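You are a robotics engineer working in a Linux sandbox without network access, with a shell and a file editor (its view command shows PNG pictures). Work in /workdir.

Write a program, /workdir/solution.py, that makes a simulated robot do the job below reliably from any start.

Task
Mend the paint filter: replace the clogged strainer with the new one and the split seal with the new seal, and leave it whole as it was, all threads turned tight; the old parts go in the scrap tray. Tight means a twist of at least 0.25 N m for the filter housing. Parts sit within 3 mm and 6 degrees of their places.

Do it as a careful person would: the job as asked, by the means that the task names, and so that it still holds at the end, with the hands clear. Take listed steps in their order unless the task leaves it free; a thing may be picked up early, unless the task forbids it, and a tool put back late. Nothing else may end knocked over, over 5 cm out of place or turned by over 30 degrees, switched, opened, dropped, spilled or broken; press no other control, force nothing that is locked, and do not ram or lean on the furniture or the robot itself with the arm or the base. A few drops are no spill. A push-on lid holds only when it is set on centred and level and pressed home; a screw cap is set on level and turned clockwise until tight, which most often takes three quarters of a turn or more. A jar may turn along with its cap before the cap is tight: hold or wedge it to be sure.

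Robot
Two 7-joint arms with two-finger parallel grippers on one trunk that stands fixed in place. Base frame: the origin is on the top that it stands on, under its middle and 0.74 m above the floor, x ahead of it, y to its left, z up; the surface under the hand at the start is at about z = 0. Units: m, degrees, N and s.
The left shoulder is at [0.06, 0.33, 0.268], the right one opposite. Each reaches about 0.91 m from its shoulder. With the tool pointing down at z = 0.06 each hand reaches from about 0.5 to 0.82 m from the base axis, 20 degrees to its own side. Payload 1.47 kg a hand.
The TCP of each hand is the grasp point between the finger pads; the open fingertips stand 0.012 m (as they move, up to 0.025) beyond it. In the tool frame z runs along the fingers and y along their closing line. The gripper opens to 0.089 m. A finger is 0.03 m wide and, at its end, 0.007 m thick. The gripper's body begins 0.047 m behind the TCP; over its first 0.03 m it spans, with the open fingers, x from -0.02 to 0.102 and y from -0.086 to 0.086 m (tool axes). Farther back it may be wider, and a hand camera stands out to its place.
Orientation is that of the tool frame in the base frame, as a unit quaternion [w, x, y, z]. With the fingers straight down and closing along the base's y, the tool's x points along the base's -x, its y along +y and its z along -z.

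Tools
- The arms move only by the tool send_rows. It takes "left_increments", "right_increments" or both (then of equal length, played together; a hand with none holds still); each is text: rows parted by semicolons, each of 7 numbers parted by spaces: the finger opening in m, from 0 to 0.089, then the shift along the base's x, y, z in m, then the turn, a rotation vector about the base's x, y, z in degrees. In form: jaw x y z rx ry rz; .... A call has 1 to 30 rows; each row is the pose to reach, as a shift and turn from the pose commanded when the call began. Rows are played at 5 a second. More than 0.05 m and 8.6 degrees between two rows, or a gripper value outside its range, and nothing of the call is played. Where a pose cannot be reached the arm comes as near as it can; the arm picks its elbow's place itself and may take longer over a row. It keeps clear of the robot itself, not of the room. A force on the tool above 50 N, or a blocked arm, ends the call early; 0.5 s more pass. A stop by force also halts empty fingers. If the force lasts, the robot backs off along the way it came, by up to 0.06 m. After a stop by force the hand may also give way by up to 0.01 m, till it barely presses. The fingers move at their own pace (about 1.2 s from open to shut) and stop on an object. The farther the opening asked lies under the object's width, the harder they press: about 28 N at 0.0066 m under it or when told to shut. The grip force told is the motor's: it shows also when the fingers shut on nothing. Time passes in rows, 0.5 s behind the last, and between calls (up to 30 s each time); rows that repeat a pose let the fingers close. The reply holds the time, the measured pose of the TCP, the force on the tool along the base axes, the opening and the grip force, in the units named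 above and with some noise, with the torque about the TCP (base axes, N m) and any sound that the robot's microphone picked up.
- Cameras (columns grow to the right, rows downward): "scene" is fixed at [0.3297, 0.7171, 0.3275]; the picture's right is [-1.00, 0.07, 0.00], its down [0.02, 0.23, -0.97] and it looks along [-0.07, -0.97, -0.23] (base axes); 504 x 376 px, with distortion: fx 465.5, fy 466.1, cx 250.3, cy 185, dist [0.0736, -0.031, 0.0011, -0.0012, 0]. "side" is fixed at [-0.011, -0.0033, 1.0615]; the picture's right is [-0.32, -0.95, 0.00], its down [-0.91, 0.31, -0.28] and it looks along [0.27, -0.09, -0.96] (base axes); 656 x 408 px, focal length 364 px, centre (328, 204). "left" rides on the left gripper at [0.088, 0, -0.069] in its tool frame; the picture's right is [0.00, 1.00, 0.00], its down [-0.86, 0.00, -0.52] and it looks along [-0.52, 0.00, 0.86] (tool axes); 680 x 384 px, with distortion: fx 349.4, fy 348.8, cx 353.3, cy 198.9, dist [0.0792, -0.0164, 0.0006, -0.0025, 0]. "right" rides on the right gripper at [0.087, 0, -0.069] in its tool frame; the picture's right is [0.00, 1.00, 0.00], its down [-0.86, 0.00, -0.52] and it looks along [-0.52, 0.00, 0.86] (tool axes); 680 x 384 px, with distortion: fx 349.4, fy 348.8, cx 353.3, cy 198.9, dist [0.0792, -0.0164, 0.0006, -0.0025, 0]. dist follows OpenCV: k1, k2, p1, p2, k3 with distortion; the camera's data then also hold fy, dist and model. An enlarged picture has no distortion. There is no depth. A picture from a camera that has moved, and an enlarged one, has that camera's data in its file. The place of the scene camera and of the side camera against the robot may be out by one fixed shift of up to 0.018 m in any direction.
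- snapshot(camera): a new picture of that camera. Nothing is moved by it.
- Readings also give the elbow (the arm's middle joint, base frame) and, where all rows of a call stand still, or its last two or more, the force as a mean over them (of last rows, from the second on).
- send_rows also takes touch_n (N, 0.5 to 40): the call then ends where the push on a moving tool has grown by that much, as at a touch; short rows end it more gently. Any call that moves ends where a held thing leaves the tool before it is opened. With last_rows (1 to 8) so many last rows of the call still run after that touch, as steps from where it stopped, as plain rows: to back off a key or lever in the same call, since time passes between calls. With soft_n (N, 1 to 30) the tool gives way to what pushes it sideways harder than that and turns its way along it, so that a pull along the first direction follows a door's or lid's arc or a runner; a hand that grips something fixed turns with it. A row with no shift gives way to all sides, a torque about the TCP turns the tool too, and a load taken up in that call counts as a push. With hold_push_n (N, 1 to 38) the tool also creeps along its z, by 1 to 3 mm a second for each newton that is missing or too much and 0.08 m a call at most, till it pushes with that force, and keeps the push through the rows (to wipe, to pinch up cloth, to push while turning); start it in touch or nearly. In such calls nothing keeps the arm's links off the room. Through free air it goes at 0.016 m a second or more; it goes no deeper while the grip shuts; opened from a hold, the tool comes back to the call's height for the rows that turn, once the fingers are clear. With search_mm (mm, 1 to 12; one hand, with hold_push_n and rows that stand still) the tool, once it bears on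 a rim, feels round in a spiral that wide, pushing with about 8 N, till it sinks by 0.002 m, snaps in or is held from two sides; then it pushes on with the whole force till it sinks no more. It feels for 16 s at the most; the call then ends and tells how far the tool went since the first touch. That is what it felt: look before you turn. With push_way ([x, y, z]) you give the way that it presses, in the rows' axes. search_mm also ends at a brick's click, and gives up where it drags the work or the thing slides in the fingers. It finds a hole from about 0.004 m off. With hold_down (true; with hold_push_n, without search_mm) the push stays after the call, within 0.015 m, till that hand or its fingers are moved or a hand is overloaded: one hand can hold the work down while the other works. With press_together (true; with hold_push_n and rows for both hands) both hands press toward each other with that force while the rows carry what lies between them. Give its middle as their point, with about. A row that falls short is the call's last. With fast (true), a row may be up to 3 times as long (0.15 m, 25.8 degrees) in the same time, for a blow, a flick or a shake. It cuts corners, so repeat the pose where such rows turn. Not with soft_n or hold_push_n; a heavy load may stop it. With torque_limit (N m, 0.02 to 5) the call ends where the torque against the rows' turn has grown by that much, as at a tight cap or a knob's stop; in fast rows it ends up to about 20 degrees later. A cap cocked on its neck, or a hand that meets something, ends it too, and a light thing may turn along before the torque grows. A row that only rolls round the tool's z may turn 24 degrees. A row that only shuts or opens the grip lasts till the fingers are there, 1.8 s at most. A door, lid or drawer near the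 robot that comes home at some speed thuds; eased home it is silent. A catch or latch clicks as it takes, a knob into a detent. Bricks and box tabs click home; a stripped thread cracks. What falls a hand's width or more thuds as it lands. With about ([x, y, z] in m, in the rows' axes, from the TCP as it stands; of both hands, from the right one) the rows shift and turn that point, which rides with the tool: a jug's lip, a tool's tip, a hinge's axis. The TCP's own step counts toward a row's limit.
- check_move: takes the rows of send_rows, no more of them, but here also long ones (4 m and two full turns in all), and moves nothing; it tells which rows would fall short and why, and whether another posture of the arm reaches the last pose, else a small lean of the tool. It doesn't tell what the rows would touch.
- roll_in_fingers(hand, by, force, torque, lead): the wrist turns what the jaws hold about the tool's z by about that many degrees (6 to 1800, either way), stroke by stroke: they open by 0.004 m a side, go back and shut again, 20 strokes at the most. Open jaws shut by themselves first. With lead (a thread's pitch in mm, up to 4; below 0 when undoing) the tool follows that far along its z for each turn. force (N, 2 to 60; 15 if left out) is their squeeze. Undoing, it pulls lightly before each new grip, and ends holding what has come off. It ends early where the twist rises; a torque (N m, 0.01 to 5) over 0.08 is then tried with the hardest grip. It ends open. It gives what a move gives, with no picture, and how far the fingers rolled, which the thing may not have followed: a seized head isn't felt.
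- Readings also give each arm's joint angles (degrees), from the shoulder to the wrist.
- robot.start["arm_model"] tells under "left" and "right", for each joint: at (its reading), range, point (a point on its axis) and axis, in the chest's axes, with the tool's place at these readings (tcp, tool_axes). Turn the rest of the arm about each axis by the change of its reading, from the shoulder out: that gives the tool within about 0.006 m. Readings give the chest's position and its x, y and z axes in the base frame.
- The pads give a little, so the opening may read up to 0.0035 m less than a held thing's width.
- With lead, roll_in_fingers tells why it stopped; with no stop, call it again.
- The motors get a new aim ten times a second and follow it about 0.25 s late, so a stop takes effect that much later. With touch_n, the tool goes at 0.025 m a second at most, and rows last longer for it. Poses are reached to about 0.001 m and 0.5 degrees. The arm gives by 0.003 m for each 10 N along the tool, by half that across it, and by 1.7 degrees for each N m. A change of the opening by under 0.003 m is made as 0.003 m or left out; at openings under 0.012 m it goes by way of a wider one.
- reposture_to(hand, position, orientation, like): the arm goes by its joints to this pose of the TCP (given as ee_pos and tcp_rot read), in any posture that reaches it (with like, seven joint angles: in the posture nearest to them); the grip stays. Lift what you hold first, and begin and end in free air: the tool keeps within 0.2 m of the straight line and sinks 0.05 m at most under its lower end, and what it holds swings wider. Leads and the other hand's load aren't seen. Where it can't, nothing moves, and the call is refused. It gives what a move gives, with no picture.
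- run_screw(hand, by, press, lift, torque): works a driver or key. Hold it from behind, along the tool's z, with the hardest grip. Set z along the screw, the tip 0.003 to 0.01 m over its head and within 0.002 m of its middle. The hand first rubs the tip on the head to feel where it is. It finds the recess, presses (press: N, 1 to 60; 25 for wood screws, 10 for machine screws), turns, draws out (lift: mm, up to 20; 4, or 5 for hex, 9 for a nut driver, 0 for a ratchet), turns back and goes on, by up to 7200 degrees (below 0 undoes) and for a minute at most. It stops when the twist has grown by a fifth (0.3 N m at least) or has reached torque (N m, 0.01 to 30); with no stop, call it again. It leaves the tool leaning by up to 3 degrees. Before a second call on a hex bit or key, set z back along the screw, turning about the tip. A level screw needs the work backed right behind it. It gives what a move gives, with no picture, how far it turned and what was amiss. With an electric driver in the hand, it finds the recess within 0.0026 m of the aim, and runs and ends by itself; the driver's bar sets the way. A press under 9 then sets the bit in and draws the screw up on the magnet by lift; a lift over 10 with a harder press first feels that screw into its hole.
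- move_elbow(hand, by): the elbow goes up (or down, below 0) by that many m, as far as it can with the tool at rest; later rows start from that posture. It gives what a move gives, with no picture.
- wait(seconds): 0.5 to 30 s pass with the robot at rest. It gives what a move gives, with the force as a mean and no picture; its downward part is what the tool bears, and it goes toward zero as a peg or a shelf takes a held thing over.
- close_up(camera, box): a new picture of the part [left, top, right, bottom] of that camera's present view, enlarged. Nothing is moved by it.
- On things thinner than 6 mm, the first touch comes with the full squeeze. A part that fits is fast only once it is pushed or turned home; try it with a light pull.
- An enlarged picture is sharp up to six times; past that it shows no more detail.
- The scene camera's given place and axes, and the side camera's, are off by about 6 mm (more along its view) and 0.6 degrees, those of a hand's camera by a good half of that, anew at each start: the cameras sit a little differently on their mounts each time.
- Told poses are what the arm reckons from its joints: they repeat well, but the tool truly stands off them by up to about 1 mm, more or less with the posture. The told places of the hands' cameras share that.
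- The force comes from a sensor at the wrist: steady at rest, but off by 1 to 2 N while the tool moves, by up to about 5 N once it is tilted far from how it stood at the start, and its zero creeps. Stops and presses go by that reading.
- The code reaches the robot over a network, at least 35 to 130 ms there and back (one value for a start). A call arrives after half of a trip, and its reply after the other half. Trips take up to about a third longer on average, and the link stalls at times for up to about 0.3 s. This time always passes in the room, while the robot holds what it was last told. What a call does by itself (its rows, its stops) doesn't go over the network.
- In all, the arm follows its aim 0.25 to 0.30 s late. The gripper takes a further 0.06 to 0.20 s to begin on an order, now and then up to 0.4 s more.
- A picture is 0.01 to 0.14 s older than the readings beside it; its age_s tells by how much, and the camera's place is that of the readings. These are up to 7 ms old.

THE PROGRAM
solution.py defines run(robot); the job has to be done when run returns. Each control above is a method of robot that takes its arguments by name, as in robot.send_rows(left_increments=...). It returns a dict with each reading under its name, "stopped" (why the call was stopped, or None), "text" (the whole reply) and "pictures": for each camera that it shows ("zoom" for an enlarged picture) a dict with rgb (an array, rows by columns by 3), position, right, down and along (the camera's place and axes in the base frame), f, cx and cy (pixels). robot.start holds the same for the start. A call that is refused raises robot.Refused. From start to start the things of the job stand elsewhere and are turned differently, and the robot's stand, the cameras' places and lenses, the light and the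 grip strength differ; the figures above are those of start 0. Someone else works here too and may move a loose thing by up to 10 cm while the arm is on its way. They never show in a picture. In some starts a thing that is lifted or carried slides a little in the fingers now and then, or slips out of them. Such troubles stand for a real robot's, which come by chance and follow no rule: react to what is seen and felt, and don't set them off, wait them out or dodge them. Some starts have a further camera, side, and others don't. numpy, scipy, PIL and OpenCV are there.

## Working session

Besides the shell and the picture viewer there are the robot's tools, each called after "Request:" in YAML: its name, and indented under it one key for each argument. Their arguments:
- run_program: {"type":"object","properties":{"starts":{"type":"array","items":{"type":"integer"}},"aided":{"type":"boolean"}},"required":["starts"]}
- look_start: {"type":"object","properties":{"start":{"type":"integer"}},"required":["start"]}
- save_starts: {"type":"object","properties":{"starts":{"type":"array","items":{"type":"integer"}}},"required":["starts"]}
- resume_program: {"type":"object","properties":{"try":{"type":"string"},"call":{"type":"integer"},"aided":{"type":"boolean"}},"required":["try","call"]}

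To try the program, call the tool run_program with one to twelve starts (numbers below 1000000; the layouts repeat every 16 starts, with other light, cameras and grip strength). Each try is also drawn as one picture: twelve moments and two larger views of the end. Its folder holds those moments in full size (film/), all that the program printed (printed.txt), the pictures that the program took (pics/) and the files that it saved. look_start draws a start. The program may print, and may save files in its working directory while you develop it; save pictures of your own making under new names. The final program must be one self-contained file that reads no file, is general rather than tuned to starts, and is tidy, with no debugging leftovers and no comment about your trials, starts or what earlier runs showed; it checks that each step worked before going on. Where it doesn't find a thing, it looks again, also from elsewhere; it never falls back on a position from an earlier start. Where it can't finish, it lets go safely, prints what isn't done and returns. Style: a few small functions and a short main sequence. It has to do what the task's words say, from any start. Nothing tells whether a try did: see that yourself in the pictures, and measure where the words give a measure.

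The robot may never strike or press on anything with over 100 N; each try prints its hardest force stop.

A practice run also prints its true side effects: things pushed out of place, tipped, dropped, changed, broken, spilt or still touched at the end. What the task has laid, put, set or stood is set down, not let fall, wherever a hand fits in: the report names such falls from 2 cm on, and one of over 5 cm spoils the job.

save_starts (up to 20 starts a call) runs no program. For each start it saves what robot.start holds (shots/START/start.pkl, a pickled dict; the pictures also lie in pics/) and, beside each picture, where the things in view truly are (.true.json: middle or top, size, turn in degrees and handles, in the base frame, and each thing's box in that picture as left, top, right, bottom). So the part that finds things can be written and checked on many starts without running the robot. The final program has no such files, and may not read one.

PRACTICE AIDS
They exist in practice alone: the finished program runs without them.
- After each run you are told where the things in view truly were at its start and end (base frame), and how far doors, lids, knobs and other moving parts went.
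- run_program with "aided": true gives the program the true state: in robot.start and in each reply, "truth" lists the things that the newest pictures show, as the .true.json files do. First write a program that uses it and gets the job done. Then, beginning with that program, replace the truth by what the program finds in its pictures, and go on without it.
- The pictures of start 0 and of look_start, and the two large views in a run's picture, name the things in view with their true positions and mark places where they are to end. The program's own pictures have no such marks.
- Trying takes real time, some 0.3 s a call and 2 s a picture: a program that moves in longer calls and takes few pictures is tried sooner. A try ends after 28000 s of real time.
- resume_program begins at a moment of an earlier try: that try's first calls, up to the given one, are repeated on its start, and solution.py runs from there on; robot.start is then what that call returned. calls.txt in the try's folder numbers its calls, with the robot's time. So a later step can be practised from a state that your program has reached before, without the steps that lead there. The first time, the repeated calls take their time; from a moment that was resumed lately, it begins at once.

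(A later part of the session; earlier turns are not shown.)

View /workdir/tmp/v.png

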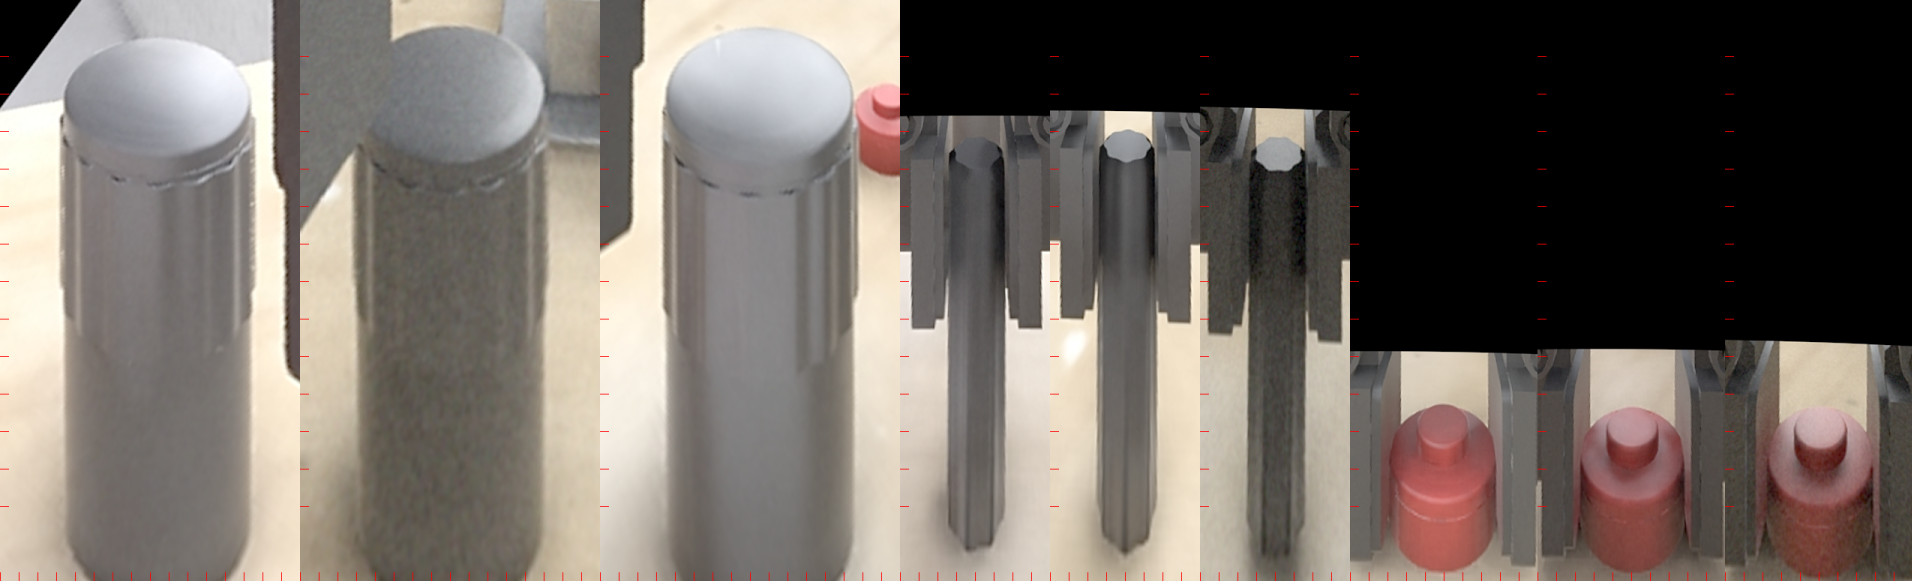

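```bash
cd /workdir; ls; ls dev; cat dev/main.py
```

```text
dev
pics
runs
shots
solution.py
start0
tmp
collect.py
data.py
grid.py
lg.sh
main.py
mk.sh
sum.sh
vis.py
wrap.py
x.sh
xlib.py
"""Mend the paint filter: take it apart, swap the strainer and the seal, and screw it together again."""
from collections import namedtuple
from functools import cached_property

import cv2
import numpy as np
from scipy import ndimage, optimize
from scipy.spatial.transform import Rotation

# seat: height of the part's foot in the filter; entry: height at which it first meets the filter;
# grasp: height of the TCP over its foot.
Part = namedtuple("Part", "name colour radius bore height seat entry grasp")
HOUSING = Part("housing", "dark", 0.025, 0, 0.110, 0.060, 0.071, 0.090)
RETAINER = Part("retainer", "red", 0.014, 0, 0.016, 0.141, 0.151, 0.027)
CORE = Part("core", "dark", 0.008, 0, 0.093, 0.056, 0.071, 0.090)
NEW_STRAINER = Part("new strainer", "blue", 0.013, 0.0088, 0.070, 0.071, 0.151, 0.064)
NEW_SEAL = Part("new seal", "green", 0.026, 0.019, 0.009, 0.051, 0.071, 0.0238)
OLD_STRAINER = NEW_STRAINER._replace(name="clogged strainer", colour="pale")
OLD_SEAL = NEW_SEAL._replace(name="split seal", colour="brown")

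TRAY_HALF, TRAY_RIM, TRAY_FLOOR = np.array([0.08, 0.065]), 0.035, 0.004
OPEN, LOOK, TRAVEL, SURVEY = 0.089, 0.21, 0.28, 0.42
UP = np.array([0.0, 0.0, 1.0])
CELL = 0.005
GRID = np.stack(np.meshgrid(np.arange(-0.1, 0.95, CELL), np.arange(-0.75, 0.75, CELL), indexing="ij"), -1)


class Trouble(Exception):
    """A step that could not be done."""


# ---------------------------------------------------------------- geometry

def wrap(degrees):
    return (degrees + 180) % 360 - 180


def unit(vectors):
    return vectors / np.linalg.norm(vectors, axis=-1, keepdims=True)


def apart(a, b):
    return np.linalg.norm(np.asarray(a)[..., :2] - np.asarray(b)[..., :2], axis=-1)


def azimuth(vector):
    return np.degrees(np.arctan2(vector[1], vector[0]))


def at_height(points, z):
    xy = np.asarray(points, float)[..., :2]
    return np.concatenate([xy, np.full(xy.shape[:-1] + (1,), z)], -1)


def turned(degrees):
    return Rotation.from_euler("z", degrees, degrees=True)


def pointing_down(heading):
    """The tool's orientation with the fingers down and the camera's side toward heading."""
    return turned(heading + 180) * Rotation.from_quat([0, 1, 0, 0])


def circle(radius, z, count=8):
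    angles = np.arange(count) * 2 * np.pi / count
    return np.c_[radius * np.cos(angles), radius * np.sin(angles), np.full(count, z)]


def square(half, step):
    ticks = np.arange(-half, half + step / 2, step)
    return at_height(np.stack(np.meshgrid(ticks, ticks), -1).reshape(-1, 2), 0)


def fingertip(gap):
    """How far the fingertips stand beyond the TCP at this opening."""
    return np.sqrt(0.055 ** 2 - (gap / 2 - 0.009) ** 2) - 0.030


def gripper_points(gap):
    """Points on the underside of the gripper, in the tool frame."""
    tip = fingertip(gap)
    finger = ((0, 0), (0.008, 0), (0.016, 0.025), (0.03, 0.04), (0.042, 0.055))
    points = [[x, sign * (gap / 2 + out), tip - up] for x in (-0.016, 0, 0.016) for sign in (-1, 1) for out, up in finger]
    points += [[x, y, -0.047] for x in np.arange(-0.025, 0.111, 0.015) for y in np.linspace(-0.05, 0.05, 7)]
    return np.vstack([points, circle(0.045, -0.08, 12)])


# ---------------------------------------------------------------- seeing

def sample(image, pixels):
    return ndimage.map_coordinates(image, [pixels[..., 1], pixels[..., 0]], order=1)


class View:
    """One picture of a hand's camera, with its colours balanced on the grey fingers."""

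    def __init__(self, picture, tcp, tool, gap, bias=(0, 0, 0)):
        self.lens = picture["f"], picture["fy"], picture["cx"], picture["cy"], *picture["dist"]
        self.eye = np.array(picture["position"]) - tool.apply(bias)
        self.axes = np.array([picture[axis] for axis in ("right", "down", "along")])
        self.tcp, self.tool = tcp, tool
        self.clear = np.ones(picture["rgb"].shape[:2], np.float32)
        tip = fingertip(gap) + 0.002
        for sign in (-1, 1):
            corners = [[x, sign * (gap / 2 + out), z] for x in (-0.016, 0.016)
                       for out, z in ((-0.002, tip), (0.008, tip), (-0.002, -0.03), (0.018, -0.03))]
            cv2.fillConvexPoly(self.clear, cv2.convexHull(self.project(tcp + tool.apply(corners)).astype(np.int32)), 0)
        level = np.log(cv2.GaussianBlur(picture["rgb"].astype(np.float32), (0, 0), 0.8) + 8)
        self.light = level.mean(-1)
        self.chroma = level[..., :2] - level[..., 1:]
        self.chroma -= np.median(self.chroma[cv2.erode(1 - self.clear, np.ones((25, 25))) > 0], 0)
        self.clear[:4] = 0

    def project(self, points):
        fx, fy, cx, cy, k1, k2, p1, p2, k3 = self.lens
        x, y, z = np.moveaxis((points - self.eye) @ self.axes.T, -1, 0)
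        z = np.maximum(z, 0.01)
        x, y = np.clip(x / z, -1.6, 1.6), np.clip(y / z, -1.2, 1.2)
        r = x * x + y * y
        gain = 1 + r * (k1 + r * (k2 + r * k3))
        return np.stack([fx * (x * gain + 2 * p1 * x * y + p2 * (r + 2 * x * x)) + cx,
                         fy * (y * gain + 2 * p2 * x * y + p1 * (r + 2 * y * y)) + cy], -1)

    def colour(self, name):
        """How well each pixel fits a colour, from 0 to 1."""
        red, green = np.moveaxis(self.chroma, -1, 0)
        shade = np.percentile(self.light, 75) - self.light
        fits = {"red": (red - green - 0.3) / 0.3,
                "green": np.minimum(-red, green) / 0.15 - 0.3,
                "blue": np.minimum(-red, -green) / 0.08 - 0.5,
                "dark": np.minimum(shade / 0.3 - 0.5, 3 - np.hypot(red, green) / 0.08)}
        return np.clip(fits[name], 0, 1)

    @cached_property
    def bench(self):
        """The pixels that show bare wood: large smooth warm patches, and the pale wear that joins them."""
        warm, rosy = self.chroma @ [0.5, 0.87], self.chroma @ [0.87, -0.5]
        plain = (warm < 0.6) & (abs(rosy) < 0.12) & (self.clear > 0)
        plain &= ndimage.gaussian_gradient_magnitude(self.light, 1.0) < 0.03
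        patches, _ = ndimage.label(ndimage.binary_opening(plain & (warm > 0.14), iterations=3))
        bare = (np.bincount(patches.ravel()) > 1500)[patches] & (patches > 0)
        if bare.any():
            pale = (warm > 0.04) & (self.light > np.median(self.light[bare]) - 0.1)
            bare = ndimage.binary_propagation(bare, mask=ndimage.binary_opening(plain & (pale | (warm > 0.14)), iterations=3))
            specks, _ = ndimage.label(~bare)
            bare |= (np.bincount(specks.ravel()) < 120)[specks]
        return cv2.erode(bare * self.clear, np.ones((5, 5)))

    @cached_property
    def slopes(self):
        right, down = np.gradient(np.dstack([self.light, 1.5 * self.chroma]), axis=(1, 0))
        return (right * right).sum(-1), (right * down).sum(-1), (down * down).sum(-1)

    def edge_score(self, points, tangents):
        """How strongly the picture shows edges that run through these points along these tangents."""
        pixels = self.project(points)
        x, y = np.moveaxis(unit(self.project(points + 1e-4 * tangents) - pixels + 1e-12), -1, 0)
        xx, xy, yy = (sample(image, pixels) for image in self.slopes)
        contrast = (xx - yy) * (y * y - x * x) - 4 * xy * x * y
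        return (np.maximum(contrast, 0) ** 0.25 * sample(self.clear, pixels)).mean(-1)


def outline(part, foot, axis, eye):
    """Points and tangents of those edges of a part that are seen from eye."""
    level = (eye - foot) @ axis
    toward = eye - foot - level * axis
    front, side = unit(toward), np.cross(axis, unit(toward))
    limb = np.arccos(min(part.radius / np.linalg.norm(toward), 1))
    angles = np.radians(np.arange(-177, 180, 6))[:, None]
    outward, around = np.cos(angles) * front + np.sin(angles) * side, np.cos(angles) * side - np.sin(angles) * front
    points, tangents = [], []
    for z, faces_eye in ((0, level < 0), (part.height, level > part.height)):
        shown = (abs(angles[:, 0]) < limb) | faces_eye
        for radius in (part.radius, part.bore) if faces_eye and part.bore else (part.radius,):
            points.append(foot + z * axis + radius * outward[shown])
            tangents.append(around[shown])
    steps = np.arange(0.002, part.height - 0.001, 0.003)[:, None]
    for sign in (-1, 1):
        points.append(foot + steps * axis + part.radius * (np.cos(limb) * front + sign * np.sin(limb) * side))
        tangents.append(np.tile(axis, (len(steps), 1)))
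    return np.vstack(points), np.vstack(tangents)


def fit_outline(view, part, foot, reach):
    """Slide the outline of a standing part onto the picture's edges; gives its foot and the score."""
    for shifts in (square(reach, 0.001), square(0.001, 0.0002)):
        points, tangents = outline(part, foot, UP, view.eye)
        scores = view.edge_score(points + shifts[:, None], tangents)
        foot = foot + shifts[scores.argmax()]
    return foot, scores.max()


def colour_score(views, colour, inside, outside, feet):
    """For each foot, how much more of a colour lies on the points inside a thing than on those around it."""
    images = [view.colour(colour) for view in views]
    shares = []
    for points, spread in ((inside, 3), (outside, 1)):
        total, weight = 0, 0.3
        for view, image in zip(views, images):
            pixels = view.project(feet[:, None] + points)
            total += sample(cv2.dilate(image, np.ones((spread, spread))) * view.clear, pixels).mean(-1)
            weight += sample(view.clear, pixels).mean(-1)
        shares.append(total / weight)
    return shares[0] - shares[1]


def colour_points(part):
    """Points that show a standing part's colour, and points around it that do not."""
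    wall = (part.radius + part.bore) / 2 if part.bore else 0.6 * part.radius
    levels = (0.003, part.height - 0.003) if part.bore else np.linspace(0.005, part.height, 4)
    return (np.vstack([circle(wall, z, 16 // len(levels)) for z in levels]),
            np.vstack([circle(part.radius + 0.017, z) for z in (part.height / 2, part.height)]))


def spot(views, part, feet, reach=0.008):
    """The likeliest of these feet for a standing part, by colour and outline; None if it is not there."""
    inside, outside = colour_points(part)
    scores = colour_score(views, part.colour, inside, outside, feet)
    best, found = 0, None
    for _ in range(6):
        guess, colour = feet[scores.argmax()], scores.max()
        scores = np.where(apart(feet, guess) < 0.03, -1, scores)
        fits = [fit_outline(view, part, guess, reach) for view in views
                if sample(view.clear, view.project(guess + inside)).mean() > 0.9]
        if fits and colour > 0.04:
            edges = np.percentile([score for _, score in fits], 75)
            dbg('  cand', part.name, guess, colour, edges, len(fits))
            if edges > 0.24 and colour * edges ** 2 > best:
                best, found = colour * edges ** 2, np.median([foot for foot, _ in fits], 0)
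    return found


def spot_tray(views, centres):
    """The tray's middle and turn, searched round these centres; None if it is not there."""
    ticks = np.linspace(-1, 1, 7)
    border = np.array([[x, y] for x in ticks for y in ticks if max(abs(x), abs(y)) == 1])
    inside = np.vstack([at_height(border * (TRAY_HALF - 0.006), 0.03), at_height(border[::3] * 0.04, 0.02)])
    outside = at_height(border * (TRAY_HALF + 0.008), 0.03)
    centre = centres[colour_score(views, "red", circle(0.045, 0.02), circle(0.13, 0.02), centres).argmax()]
    yaw = 0
    for shifts, turns in ((square(0.04, 0.008), range(0, 180, 12)), (square(0.008, 0.002), range(-9, 10, 3))):
        scores = np.array([colour_score(views, "red", turned(yaw + turn).apply(inside), turned(yaw + turn).apply(outside),
                                        centre + shifts) for turn in turns])
        turn, shift = np.unravel_index(scores.argmax(), scores.shape)
        centre, yaw = centre + shifts[shift], yaw + turns[turn]
    dbg('  tray', centre, yaw, scores.max())
    return (centre, yaw) if scores.max() > 0.4 else None


def carve(views):
    """A map of heights over the bench: a place is free where bare wood is seen through it."""
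    levels = np.r_[0:0.1:0.01, 0.1:0.42:0.02]
    free = []
    for z in levels:
        pixels = [view.project(at_height(GRID, z)) for view in views]
        bare = sum(sample(view.bench, at) > 0.5 for view, at in zip(views, pixels))
        seen = sum(sample(view.clear, at) > 0.5 for view, at in zip(views, pixels))
        free.append(bare >= np.clip(seen / 3, 1, 2))
    free = np.array(free)
    free[:5] = np.logical_and.accumulate(free[4::-1])[::-1]  # a pipe may run over bare wood
    return np.where(free.any(0), levels[free.argmax(0)], 0.45)


# ---------------------------------------------------------------- moving

class Hand:
    """One arm with its gripper and camera."""

    def __init__(self, robot, side):
        self.robot, self.side, self.reply = robot, side, robot.start
        self.model = robot.start["arm_model"][side]
        self.base = np.array(self.model["point"][0][:2])
        self.sense = self.model["axis"][0][2]
        self.jaw, self.aim, self.bias = OPEN, self.tool, np.zeros(3)

    def read(self, name):
        return np.array(self.reply[f"{self.side}_{name}"])

    @property
    def position(self):
        return self.read("ee_pos")

    @property
    def tool(self):
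        return Rotation.from_quat(self.read("tcp_rot"), scalar_first=True)

    @property
    def twist(self):
        """The tool's heading, counted from the direction in which the arm stretches."""
        return -self.sense * self.read("joint angles")[6]

    def heading(self, point, twist):
        return azimuth(point[:2] - self.base) + twist

    def tool_pose(self, joints):
        turn, shift = np.eye(3), np.array(self.robot.start["chest position"])
        for axis, point, at, angle in zip(self.model["axis"], self.model["point"], self.model["at"], joints):
            step = Rotation.from_rotvec(unit(np.array(axis)) * (angle - at), degrees=True).as_matrix()
            shift, turn = shift + turn @ (point - step @ point), turn @ step
        return turn @ self.model["tcp"] + shift, Rotation.from_matrix(turn @ np.transpose(self.model["tool_axes"]))

    def posture(self, point, aim, twist):
        """Joint angles that reach a pose with the elbow up."""
        def miss(angles):
            at, tool = self.tool_pose(np.insert(angles, 2, 0))
            return np.r_[at - point, 0.2 * (tool * aim.inv()).as_rotvec()]
        guess = [self.sense * self.heading(point, 0), 0, 100, 0, 80, -self.sense * twist]
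        return np.insert(optimize.least_squares(miss, guess).x, 2, 0)

    def swing(self, point, aim, joints):
        try:
            self.reply = self.robot.reposture_to(hand=self.side, position=point.tolist(), like=[float(a) for a in joints],
                                                 orientation=aim.as_quat(scalar_first=True).tolist())
        except self.robot.Refused:
            return False
        self.aim = aim
        return not self.reply["stopped"]

    def go(self, point, twist):
        """Swing through free air to a point, fingers down; False where that did not work."""
        aim = pointing_down(self.heading(point, twist))
        return self.swing(point, aim, self.posture(point, aim, twist))

    def play(self, rows, **options):
        text = ";".join(" ".join(f"{value:.5f}" for value in (self.jaw, *row)) for row in rows)
        self.reply = self.robot.send_rows(**{f"{self.side}_increments": text}, **options)
        return not self.reply["stopped"]

    def slide(self, target, step=0.02, **options):
        """Line up over or under the target, then go to its height; False where a force ended the move."""
        while True:
            shift = target - self.position
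            turn = (self.aim * self.tool.inv()).as_rotvec(degrees=True)
            count = int(abs(shift[2]) / step) + 1
            rows = [[*shift[:2], shift[2] * (k + 1) / count, *turn] for k in range(min(count, 28))]
            if not self.play(rows + rows[-1:] * (count <= 28), **options):
                return False
            if count <= 28 or abs(target[2] - self.position[2]) > abs(shift[2]) - step:
                return True

    def rise(self, z, **options):
        return self.position[2] > z - 0.005 or self.slide(at_height(self.position, z), **options)

    def fingers(self, opening):
        self.jaw = min(opening, OPEN)
        self.play([[0] * 6] * 3)

    def look(self):
        self.reply = self.robot.wait(seconds=0.5)
        picture = self.robot.snapshot(camera=self.side)["pictures"][self.side]
        return View(picture, self.position, self.tool, self.read("finger_gap"), self.bias)

    def look_round(self, point, twists):
        return [self.look() for twist in sorted(twists, reverse=bool(self.twist > 0)) if self.go(point, twist)]

    def roll(self, by, **options):
        self.reply = self.robot.roll_in_fingers(hand=self.side, by=by, lead=1.5 * np.sign(by), force=30, **options)
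        self.aim = pointing_down(azimuth(self.tool.apply([1, 0, 0])))
        return self.reply["stopped"] or ""

    def holds(self, part):
        return self.read("grip_force") > 5 and abs(self.read("finger_gap") - 2 * part.radius + 0.001) < 0.004


# ---------------------------------------------------------------- the bench

class Bench:
    """What stands where: the fixed surroundings as a map of heights, the filter, the tray and the parts."""

    def __init__(self, views):
        self.ground = carve(views)
        near_wood = ndimage.uniform_filter((self.ground == 0) * 1.0, 41) > 0.15
        feet = at_height(GRID[(self.ground > 0) & near_wood], 0)
        self.feet = {part: spot(views, part, at_height(feet, part.seat * (part is HOUSING)), 0.016)
                     for part in (HOUSING, NEW_SEAL, NEW_STRAINER)}
        self.tray = spot_tray(views, feet)
        self.axis = self.feet[HOUSING]

    def complete(self):
        return self.tray is not None and all(foot is not None for foot in self.feet.values())

    def over_tray(self, points, margin):
        centre, yaw = self.tray
        local = (points[..., :2] - centre[:2]) @ turned(yaw).as_matrix()[:2, :2]
        return (abs(local) < TRAY_HALF + margin).all(-1)

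    def take_loose_things_off_the_map(self):
        for part in (NEW_SEAL, NEW_STRAINER):
            self.ground[apart(GRID, self.feet[part]) < part.radius + 0.018] = 0
        self.ground[self.over_tray(GRID, 0.012) | self.over_tray(GRID, 0.025) & (self.ground < 0.25)] = 0
        distance = apart(GRID, self.axis)
        base = np.select([distance < 0.02, distance < 0.045, distance < 0.1], [0.071, 0.051, 0.035], 1)
        self.ground = np.minimum(self.ground, base)

    def heights(self, without):
        heights = np.maximum(self.ground, TRAY_RIM * (self.over_tray(GRID, 0.004) & ~self.over_tray(GRID, -0.012)))
        for part, foot in self.feet.items():
            if part is not without:
                heights = np.maximum(heights, (foot[2] + part.height + 0.005) * (apart(GRID, foot) < part.radius + 0.004))
        return heights

    def twists(self, hand, part, foot):
        """The wrist's twists for handling a part here, those first that keep the gripper clearest."""
        heights = self.heights(without=part)
        maps = [ndimage.maximum_filter(heights * scale, size) for size, scale in ((1, 1), (5, 1.15), (9, 1.3))]
        costs = {}
        for twist in range(-160, 161, 10):
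            points = foot + part.grasp * UP + pointing_down(hand.heading(foot, twist)).apply(gripper_points(2 * part.radius + 0.016))
            cells = np.round((points[:, :2] - GRID[0, 0]) / CELL).astype(int).clip(0, np.array(heights.shape) - 1)
            overlaps = [np.clip(grown[tuple(cells.T)] - points[:, 2], 0, 0.03).sum() for grown in maps]
            costs[twist] = np.dot(overlaps, [1, 0.2, 0.05]) + 1e-5 * abs(twist - hand.twist)
        order = sorted(costs, key=costs.get)
        dbg('  twists', part.name, [(t, round(float(costs[t]), 3)) for t in order[:3]])
        return order

    def free_spot(self, hand, part):
        """A bare place in easy reach, well apart from everything and near the filter."""
        taken = (self.heights(without=part) > 0) | self.over_tray(GRID, 0)
        room = ndimage.distance_transform_edt(~taken) * CELL
        reach = apart(GRID, hand.base)
        awkward = (reach < 0.24) | (reach > 0.62) | (GRID[..., 0] < 0.2) | (room < 0.04)
        merit = np.minimum(room, 0.1) - 0.08 * apart(GRID, self.axis) - awkward
        cell = np.unravel_index(merit.argmax(), merit.shape)
        dbg('  spot', part.name, GRID[cell], room[cell])
        return at_height(GRID[cell], 0)

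    def tray_spot(self, hand, part):
        """The end of the tray for an old part: the nearer one for the strainer, the free one for the seal."""
        centre, yaw = self.tray
        ends = [at_height(centre + turned(yaw).apply([x, 0, 0]), TRAY_FLOOR)
                for x in np.array([-1, 1]) * (TRAY_HALF[0] - part.radius - 0.02)]
        if part is OLD_SEAL:
            return max(ends, key=lambda end: apart(end, self.feet[OLD_STRAINER]))
        return max(ends, key=lambda end: abs(apart(end, hand.base) - 0.45))


# ---------------------------------------------------------------- the job

def survey(robot):
    """Look over the bench with both hands, choose the working hand and fold the other arm away."""
    hands = [Hand(robot, side) for side in ("left", "right")]
    posts = {hand: np.array([0.36, 0.18 * np.sign(hand.base[1]), SURVEY]) for hand in hands}
    for hand in sorted(hands, key=lambda hand: hand.position[1] * np.sign(hand.base[1])):
        hand.rise(SURVEY)
        hand.go(posts[hand], 135 * np.sign(hand.twist))
    views = [view for hand in hands for view in hand.look_round(posts[hand], range(-150, 151, 75))]
    bench = Bench(views)
    if not bench.complete():
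        raise Trouble("not all things of the job were found")
    bench.take_loose_things_off_the_map()
    worker, idle = hands
    swung = -60 if apart(bench.axis, idle.base) < 0.35 else 0
    joints = [70, 0, swung - 70, 35, 0, 145, 0]
    idle.swing(*idle.tool_pose(joints), joints)
    return worker, bench


def centre_on_filter(hand, bench):
    """Views from all round give the filter's axis, and how far the camera sits off its told place."""
    for reach in (0.016, 0.004):
        views = hand.look_round(at_height(bench.axis, 0.25), (-135, -45, 45, 135) if reach < 0.01 else (-90, 90))
        feet = np.array([fit_outline(view, HOUSING, bench.axis, reach)[0] for view in views])
        bench.axis = feet.mean(0)
        hand.bias += np.mean([view.tool.inv().apply(foot - bench.axis) for view, foot in zip(views, feet)], 0)
        dbg('axis', bench.axis, 'bias', hand.bias, (feet - bench.axis)[:, :2].ravel(), TRUE('filter housing'))
    for part in (HOUSING, RETAINER, OLD_STRAINER, CORE, OLD_SEAL):
        bench.feet[part] = at_height(bench.axis, part.seat)


def hover(hand, bench, part, foot, z):
    hand.rise(z)
    for twist in bench.twists(hand, part, foot)[:12]:
        if hand.go(at_height(foot, z), twist):
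            return twist
    raise Trouble(f"the place for the {part.name} is out of reach")


def locate(hand, bench, part):
    """Measure where a part stands from two opposite sides, following it if it was moved."""
    for _ in range(5):
        guess = bench.feet[part]
        twist = hover(hand, bench, part, guess, LOOK)
        hand.go(at_height(guess, LOOK), np.clip(twist - np.copysign(180, twist), -170, 170))
        views = [hand.look()]
        hand.go(at_height(guess, LOOK), twist)
        views.append(hand.look())
        found = spot(views, part, guess + square(0.13, 0.004))
        if found is None:
            raise Trouble(f"the {part.name} was not found")
        fits = [fit_outline(view, part, found, 0.005) for view in views]
        bench.feet[part] = np.mean([foot for foot, _ in fits], 0)
        dbg('locate', part.name, 'guess', guess, fits[0][0], fits[1][0], fits[0][1], fits[1][1], TRUE(part.name))
        if apart(guess, bench.feet[part]) < 0.012 and apart(fits[0][0], fits[1][0]) < 0.006:
            return
    raise Trouble(f"the {part.name} could not be measured")


def grasp(hand, bench, part):
    target = bench.feet[part] + part.grasp * UP
    hand.jaw = 2 * part.radius + 0.016
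    hand.slide(at_height(target, hand.position[2]))
    if not hand.slide(target + 0.004 * UP, 0.005, touch_n=6):
        raise Trouble(f"something is in the way of the {part.name}")
    hand.slide(target, 0.002)
    hand.fingers(0)
    hand.look()
    dbg('grasp', part.name, 'off', (hand.position - target) * 1000, 'F', hand.tool.inv().apply(hand.read('contact_force')), TRUE(part.name))
    if not hand.holds(part):
        raise Trouble(f"the {part.name} was not gripped")


def carry(hand, bench, part, foot):
    hand.rise(TRAVEL, step=0.01)
    hand.look()
    dbg('lifted', part.name, HELD(hand, part))
    hover(hand, bench, part, foot, TRAVEL)
    hand.look()
    dbg('carried', part.name, HELD(hand, part))
    if not hand.holds(part):
        hand.look_round(at_height(hand.position, TRAVEL), (-120, 0, 120))
        dbg('LOST', TRUE(part.name))
        raise Trouble(f"the {part.name} was lost")


def release(hand, bench, part, foot):
    hand.fingers(2 * part.radius + 0.012)
    bench.feet[part] = foot
    hand.rise(LOOK, step=0.01)
    hand.fingers(OPEN)
    hand.look()
    dbg('released', part.name, foot, TRUE(part.name))


def set_down(hand, bench, part, foot):
    carry(hand, bench, part, foot)
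    target = foot + part.grasp * UP
    if hand.slide(target + 0.015 * UP, 0.005, touch_n=4):
        hand.slide(target - 0.006 * UP, 0.001, touch_n=2)
    dbg('touch', part.name, (hand.position - target) * 1000)
    release(hand, bench, part, foot)


def insert(hand, bench, part):
    foot = at_height(bench.axis, part.seat)
    carry(hand, bench, part, foot)
    target = foot + part.grasp * UP
    hand.slide(at_height(target, part.entry + part.grasp + 0.012), 0.005, touch_n=4)
    hand.look()
    dbg('entry', part.name, HELD(hand, part))
    hand.slide(at_height(target, part.entry + part.grasp + 0.003), 0.002, touch_n=3)
    hand.slide(target - 0.004 * UP, 0.0015, touch_n=3)
    dbg('touch', part.name, (hand.position - target) * 1000)
    if hand.position[2] > target[2] + 0.006:
        hand.play([[0] * 6] * 5, hold_push_n=6, search_mm=3)
        dbg('searched', part.name, (hand.position - target) * 1000)
        hand.slide(at_height(hand.position, target[2] - 0.004), 0.0015, touch_n=3)
        dbg('touch', part.name, (hand.position - target) * 1000)
    return foot


def unscrew(hand):
    for _ in range(4):
        if "come off" in hand.roll(-900):
            hand.fingers(0)
            return
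    raise Trouble("the housing does not come off")


def tighten(hand):
    for _ in range(4):
        if "rose" in hand.roll(900, torque=0.5):
            return
    raise Trouble("the housing does not get tight")


def run(robot):
    try:
        hand, bench = survey(robot)
        dbg('survey', *[(p.name, np.round(f, 3), TRUE(p.name)) for p, f in bench.feet.items()], bench.tray, TRUE('scrap tray'))
        centre_on_filter(hand, bench)
        for part in (HOUSING, RETAINER, OLD_STRAINER, CORE, OLD_SEAL):
            hover(hand, bench, part, bench.feet[part], 0.23)
            grasp(hand, bench, part)
            if part is HOUSING:
                unscrew(hand)
            set_down(hand, bench, part, bench.tray_spot(hand, part) if part in (OLD_STRAINER, OLD_SEAL) else bench.free_spot(hand, part))
        for part in (NEW_SEAL, CORE, NEW_STRAINER, RETAINER, HOUSING):
            locate(hand, bench, part)
            grasp(hand, bench, part)
            foot = insert(hand, bench, part)
            if part is HOUSING:
                tighten(hand)
            release(hand, bench, part, foot)
    except Trouble as trouble:
        print("Not done:", trouble)
```

```bash
cd /workdir; cat dev/wrap.py dev/mk.sh dev/sum.sh dev/lg.sh dev/data.py; ls /workdir/runs 2>/dev/null; cat /tmp/g.py /tmp/h.py
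```

```text
# ---- development wrapper ----
import pickle as _pickle, time as _time, builtins as _b
class _Spy:
    def __init__(s, robot):
        s._r = robot; s.start = robot.start; s.Refused = robot.Refused; s.n = 0; s.f = open('log.txt', 'w'); s.truth = {}; s.seenmove = set(); s.fresh = set(); s.last = {}
        s.keep('start', robot.start)
    def keep(s, name, r):
        if 'truth' in r:
            t = r['truth']; t = t['things'] if isinstance(t, dict) else t
            new = {th['name']: th for th in t if 'centre' in th}
            for k, th in new.items():
                o = s.truth.get(k)
                if o and k in ('scrap tray', 'leaflet', 'new seal', 'new strainer') and k not in s.seenmove and np.linalg.norm(np.subtract(o['centre'], th['centre'])) > 0.004:
                    s.f.write(f">> MOVED {k} {o['centre']} -> {th['centre']} yaw {o['yaw']}->{th['yaw']}\n"); s.seenmove.add(k)
            s.truth.update(new); s.fresh = set(new)
        if r.get('pictures'):
            q = dict(r); q['last'] = s.last; q['pictures'] = {k: {a: b for a, b in v.items() if a != 'rgb'} | {'png': cv2.imencode('.png', v['rgb'][..., ::-1])[1]} for k, v in r['pictures'].items()}
            _pickle.dump(q, open(f'v{s.n:03d}.pkl', 'wb'))
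    def __getattr__(s, name):
        def call(**k):
            s.n += 1
            a = {x: (y.split(';')[-1].strip() + f' /{y.count(";") + 1}' if x.endswith('increments') else y) for x, y in k.items()}
            try: r = getattr(s._r, name)(**k)
            except s.Refused as e:
                s.f.write(f'#{s.n} {name} {a} REFUSED {e}\n'); s.f.flush(); raise
            h = k.get('hand') or ('right' if 'right_increments' in k or k.get('camera') == 'right' else 'left')
            extra = ' | '.join(l for l in r['text'].split('\n') if not l.startswith(('left_', 'right_', 'chest', 'clock', 'stops so', 'left joints', 'right joints')))
            if name == 'wait': pass
            elif name == 'snapshot': s.f.write(f'#{s.n} snap {k["camera"]}\n')
            elif h + '_ee_pos' in r:
                s.f.write(f"#{s.n} t={r['clock']} {name} {list(a.values())} p={r[h+'_ee_pos']} F={r[h+'_contact_force']} Tz={r[h+'_torque'][2]} gap={r[h+'_finger_gap']} g={r[h+'_grip_force']} q={[round(v) for v in r[h+'_joint angles']]} {extra}\n")
            else: s.f.write(f'#{s.n} {name} {a} {extra}\n')
            if 'left_ee_pos' in r: s.last = {x: y for x, y in r.items() if x.endswith(('ee_pos', 'tcp_rot', 'finger_gap'))}
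            s.f.flush(); s.keep(name, r)
            return r
        return call
_run = run
def run(robot):
    global SPY
    SPY = _Spy(robot)
    def both(*a):
        _b.print(*a); SPY.f.write('>> ' + ' '.join(map(str, a)) + '\n'); SPY.f.flush()
    globals()['print'] = both
    _run(SPY)
def dbg(*a):
    SPY.f.write('.. ' + ' '.join(str(np.round(x, 4)) if isinstance(x, (np.ndarray, float, np.floating)) else str(x) for x in a) + '\n'); SPY.f.flush()

def TRUE(name):
    name = name if name in SPY.truth else 'filter ' + name
    t = SPY.truth.get(name)
    return None if t is None else f"T{t['centre']}t{t['tilt']}" + ('' if name in SPY.fresh else '?')
def HELD(hand, part):
    name = part.name if part.name in SPY.truth else 'filter ' + part.name
    t = SPY.truth.get(name)
    if t is None: return None
    return f"inhand {np.round(hand.tool.inv().apply(t['centre'] - hand.position) * 1000, 1)} tilt {t['tilt']} gap {hand.read('finger_gap')}" + ('' if name in SPY.fresh else '?')
#!/bin/bash
cat /workdir/dev/main.py /workdir/dev/wrap.py > /workdir/solution.py
#!/bin/bash
grep -E "^(\.\.|>>)|roll_in|REFUSED|reach|left the tool|limit|blocked|sound|thud" /workdir/runs/$1/log.txt | grep -vE "^\.\.   (cand|twists|tray)|^\.\. (survey)" | sed -E 's/np\.float64//g; s/array//g; s/ +/ /g; s/ q=\[[^]]*\]//; s/reposture_to \[.(left|right)., \[[^]]*\], \[[^]]*\], \[[^]]*\]\]/repo \1/' | cut -c1-${2:-220}
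#!/bin/bash
grep -v " snap " /workdir/runs/$1/log.txt | sed -E -e 's/reposture_to \[.(left|right)., \[[^]]*\], \[[^]]*\], \[[^]]*\]\]/repo \1/' -e 's/([0-9]\.[0-9]{4})[0-9]+/\1/g' -e 's/0\.0000/0/g' -e 's/send_rows/rows/' -e "s/the force on the tool changed by as much as was asked.*/TOUCH/" -e 's/stopped: //'
import pickle, glob, cv2, numpy as np
def load(run):
    out=[]
    for f in sorted(glob.glob(f'/workdir/runs/{run}/v*.pkl')):
        r=pickle.load(open(f,'rb')); r['n']=int(f.split('/v')[-1][:-4])
        for p in r['pictures'].values(): p['rgb']=cv2.imdecode(p.pop('png'),1)[...,::-1].copy()
        out.append(r)
    return out
def truth(r):
    t=r.get('truth',[]); t=t['things'] if isinstance(t,dict) else t
    return {th['name']:th for th in t if 'centre' in th}
def sheet(ims, cols, w, path='/workdir/tmp/v.png'):
    ims=[cv2.resize(i if i.ndim==3 else cv2.cvtColor(i,cv2.COLOR_GRAY2RGB),(w,int(i.shape[0]*w/i.shape[1])),interpolation=cv2.INTER_AREA) for i in ims]
    h=max(i.shape[0] for i in ims); ims=[np.pad(i,((0,h-i.shape[0]),(0,0),(0,0))) for i in ims]
    while len(ims)%cols: ims.append(ims[0]*0)
    cv2.imwrite(path,np.vstack([np.hstack(ims[i:i+cols]) for i in range(0,len(ims),cols)])[...,::-1])
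RUNS=['012_start0','013_start17','012_start2','013_start19','013_start4','013_start21','013_start22','013_start7','013_start8','013_start9','013_start10','012_start11','013_start12','013_start13','012_start14','013_start15']
def alltruth(R):
    T={}
    for r in R: T.update(truth(r))
    return T
def views(R, View, gap=0.0887):
    from scipy.spatial.transform import Rotation
    s=R[0]; out=[]
    for r in R[1:]:
        side=list(r['pictures'])[0]
        if side not in('left','right'): continue
        A=lambda p: Rotation.from_matrix(np.array([p['right'],p['down'],p['along']]).T)
        p0=s['pictures'][side]; T0=Rotation.from_quat(s[side+'_tcp_rot'],scalar_first=True); p=r['pictures'][side]
        tool=A(p)*A(p0).inv()*T0; tcp=p['position']-tool.apply(T0.inv().apply(np.array(p0['position'])-s[side+'_ee_pos']))
        v=View(p,tcp,tool,r.get('gap',gap)); v.side=side; v.n=r['n']; v.truth=truth(r); out.append(v)
    return out
import re
def jobviews(run, View, want=None):
    """Views of a whole-job run, each with .tag (the dbg line that follows it) and .truth"""
    from scipy.spatial.transform import Rotation
    L=open(f'/workdir/runs/{run}/log.txt').read().split('\n'); tags={}; bias=np.zeros(3); pend=[]
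    for l in L:
        m=re.match(r'#(\d+) snap (\w+)',l)
        if m: pend.append(int(m[1])); tags[int(m[1])]=[m[2],'',bias]
        elif l.startswith('.. ') and not l.startswith('..  '):
            for n in pend: tags[n][1]=l[3:]
            pend=[]
            m=re.search(r'bias \[([^]]*)\]',l)
            if m: bias=np.array([float(x) for x in m[1].split()])
    out=[]
    for n,(side,tag,b) in tags.items():
        if want and not re.match(want,tag): continue
        r=pickle.load(open(f'/workdir/runs/{run}/v{n:03d}.pkl','rb')); p=r['pictures'][side]; p['rgb']=cv2.imdecode(p.pop('png'),1)[...,::-1].copy(); q=r['last']
        v=View(p,np.array(q[side+'_ee_pos']),Rotation.from_quat(q[side+'_tcp_rot'],scalar_first=True),q[side+'_finger_gap'],b)
        v.rgb=p['rgb']; v.tag=tag; v.n=n; v.side=side; v.truth={k.replace('filter ',''):t for k,t in truth(r).items()}; out.append(v)
    return out
def rectify(v,foot,half,z0,z1,px=0.0002):
    """Picture on the upright plane through the part's axis that faces the camera"""
    import main
    d=v.eye-foot; d[2]=0; d/=np.linalg.norm(d); s=np.cross([0,0,1],d)
    u,z=np.meshgrid(np.arange(-half,half,px),np.arange(z1,z0,-px))
    P=foot+u[...,None]*s+z[...,None]*np.array([0,0,1.]); m=v.project(P).astype(np.float32)
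    return cv2.remap(v.rgb,m[...,0],m[...,1],cv2.INTER_CUBIC)
002_start5
003_start5
004_start5
005_start5
006_start5
007_start5
008_start5
009_start5
010_start5
011_start0
011_start1
011_start2
011_start3
011_start4
011_start5
011_start6
011_start7
012_start0
012_start11
012_start14
012_start2
013_start10
013_start12
013_start13
013_start15
013_start17
013_start19
013_start21
013_start22
013_start4
013_start7
013_start8
013_start9
014_start0
014_start5
015_start1
015_start10
015_start11
015_start12
015_start14
015_start2
015_start3
015_start4
015_start6
015_start7
015_start8
015_start9
import sys,time; sys.path.insert(0,'/workdir/dev')
from data import *
import main; from main import *
main.dbg=lambda *a: None
for run in RUNS:
    R=load(run); T=alltruth(R); V=views(R[:11],View); t=time.time(); b=Bench(V)
    print(run[4:].ljust(8),[None if f is None else round(float(apart(f,T[p.name if p.name in T else 'filter '+p.name]['centre']))*1000,1) for p,f in b.feet.items()], np.round((b.tray[0]-T['scrap tray']['centre'])[:2]*1000), wrap(2*(b.tray[1]-T['scrap tray']['yaw']))/2, round(time.time()-t,1))
import sys,time,pickle,os,types; sys.path.insert(0,'/workdir/dev')
from data import *
import main; from main import *
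log=[]
main.dbg=lambda *a: log.append(a)
tiles=[]
for i,run in enumerate(RUNS):
    R=load(run); T=alltruth(R)
    f=f'/workdir/tmp/bench{i}.pkl'
    if not os.path.exists(f) or 'new' in sys.argv: pickle.dump(Bench(views(R[:11],View)).__dict__|{'feet':None},open(f,'wb'))
    b=Bench.__new__(Bench); b.__dict__=pickle.load(open(f,'rb'))
    b.feet={p:at_height(T[p.name]['centre'],0) for p in (NEW_SEAL,NEW_STRAINER)}
    b.take_loose_things_off_the_map()
    hand=Hand(types.SimpleNamespace(start=R[0]),'left')
    for part in (HOUSING, RETAINER, OLD_STRAINER, CORE, OLD_SEAL): b.feet[part]=at_height(b.axis,part.seat)
    marks=[]; line=''
    def use(part):
        global line
        t=b.twists(hand,part,b.feet[part])[0]; c=log[-1][2][0][1]; marks.append((part,b.feet[part],hand.heading(b.feet[part],t)))
        if c>0.04: line+=f' {part.name}:{c}'
    for part in (HOUSING, RETAINER, OLD_STRAINER, CORE, OLD_SEAL):
        b.feet[part]=b.tray_spot(hand,part) if part in(OLD_STRAINER,OLD_SEAL) else b.free_spot(hand,part)
        if part not in(OLD_STRAINER,OLD_SEAL): line+=f' [{log[-1][3]:.3f}]'
        use(part)
    H=b.heights(None)
    for part in (NEW_SEAL,CORE,NEW_STRAINER):
        use(part); b.feet[part]=at_height(b.axis,part.seat)
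    print(i,line)
    im=cv2.applyColorMap((np.sqrt(H/0.45)*255).astype(np.uint8),cv2.COLORMAP_JET)[...,::-1]
    im=cv2.resize(im,None,fx=3,fy=3,interpolation=cv2.INTER_NEAREST)
    for part,f,h in marks:
        for q in (f+pointing_down(h).apply(gripper_points(2*part.radius+0.016))) if part in (NEW_SEAL,NEW_STRAINER,OLD_SEAL) else [f]:
            c=((q[:2]-GRID[0,0])/CELL*3+1.5).astype(int); im[c[1-1]-1:c[0]+1,c[1]-1:c[1]+1]=255
    tiles.append(im[::-1,::-1][100:-30,140:-200].copy())
sheet(tiles,4,480)
```

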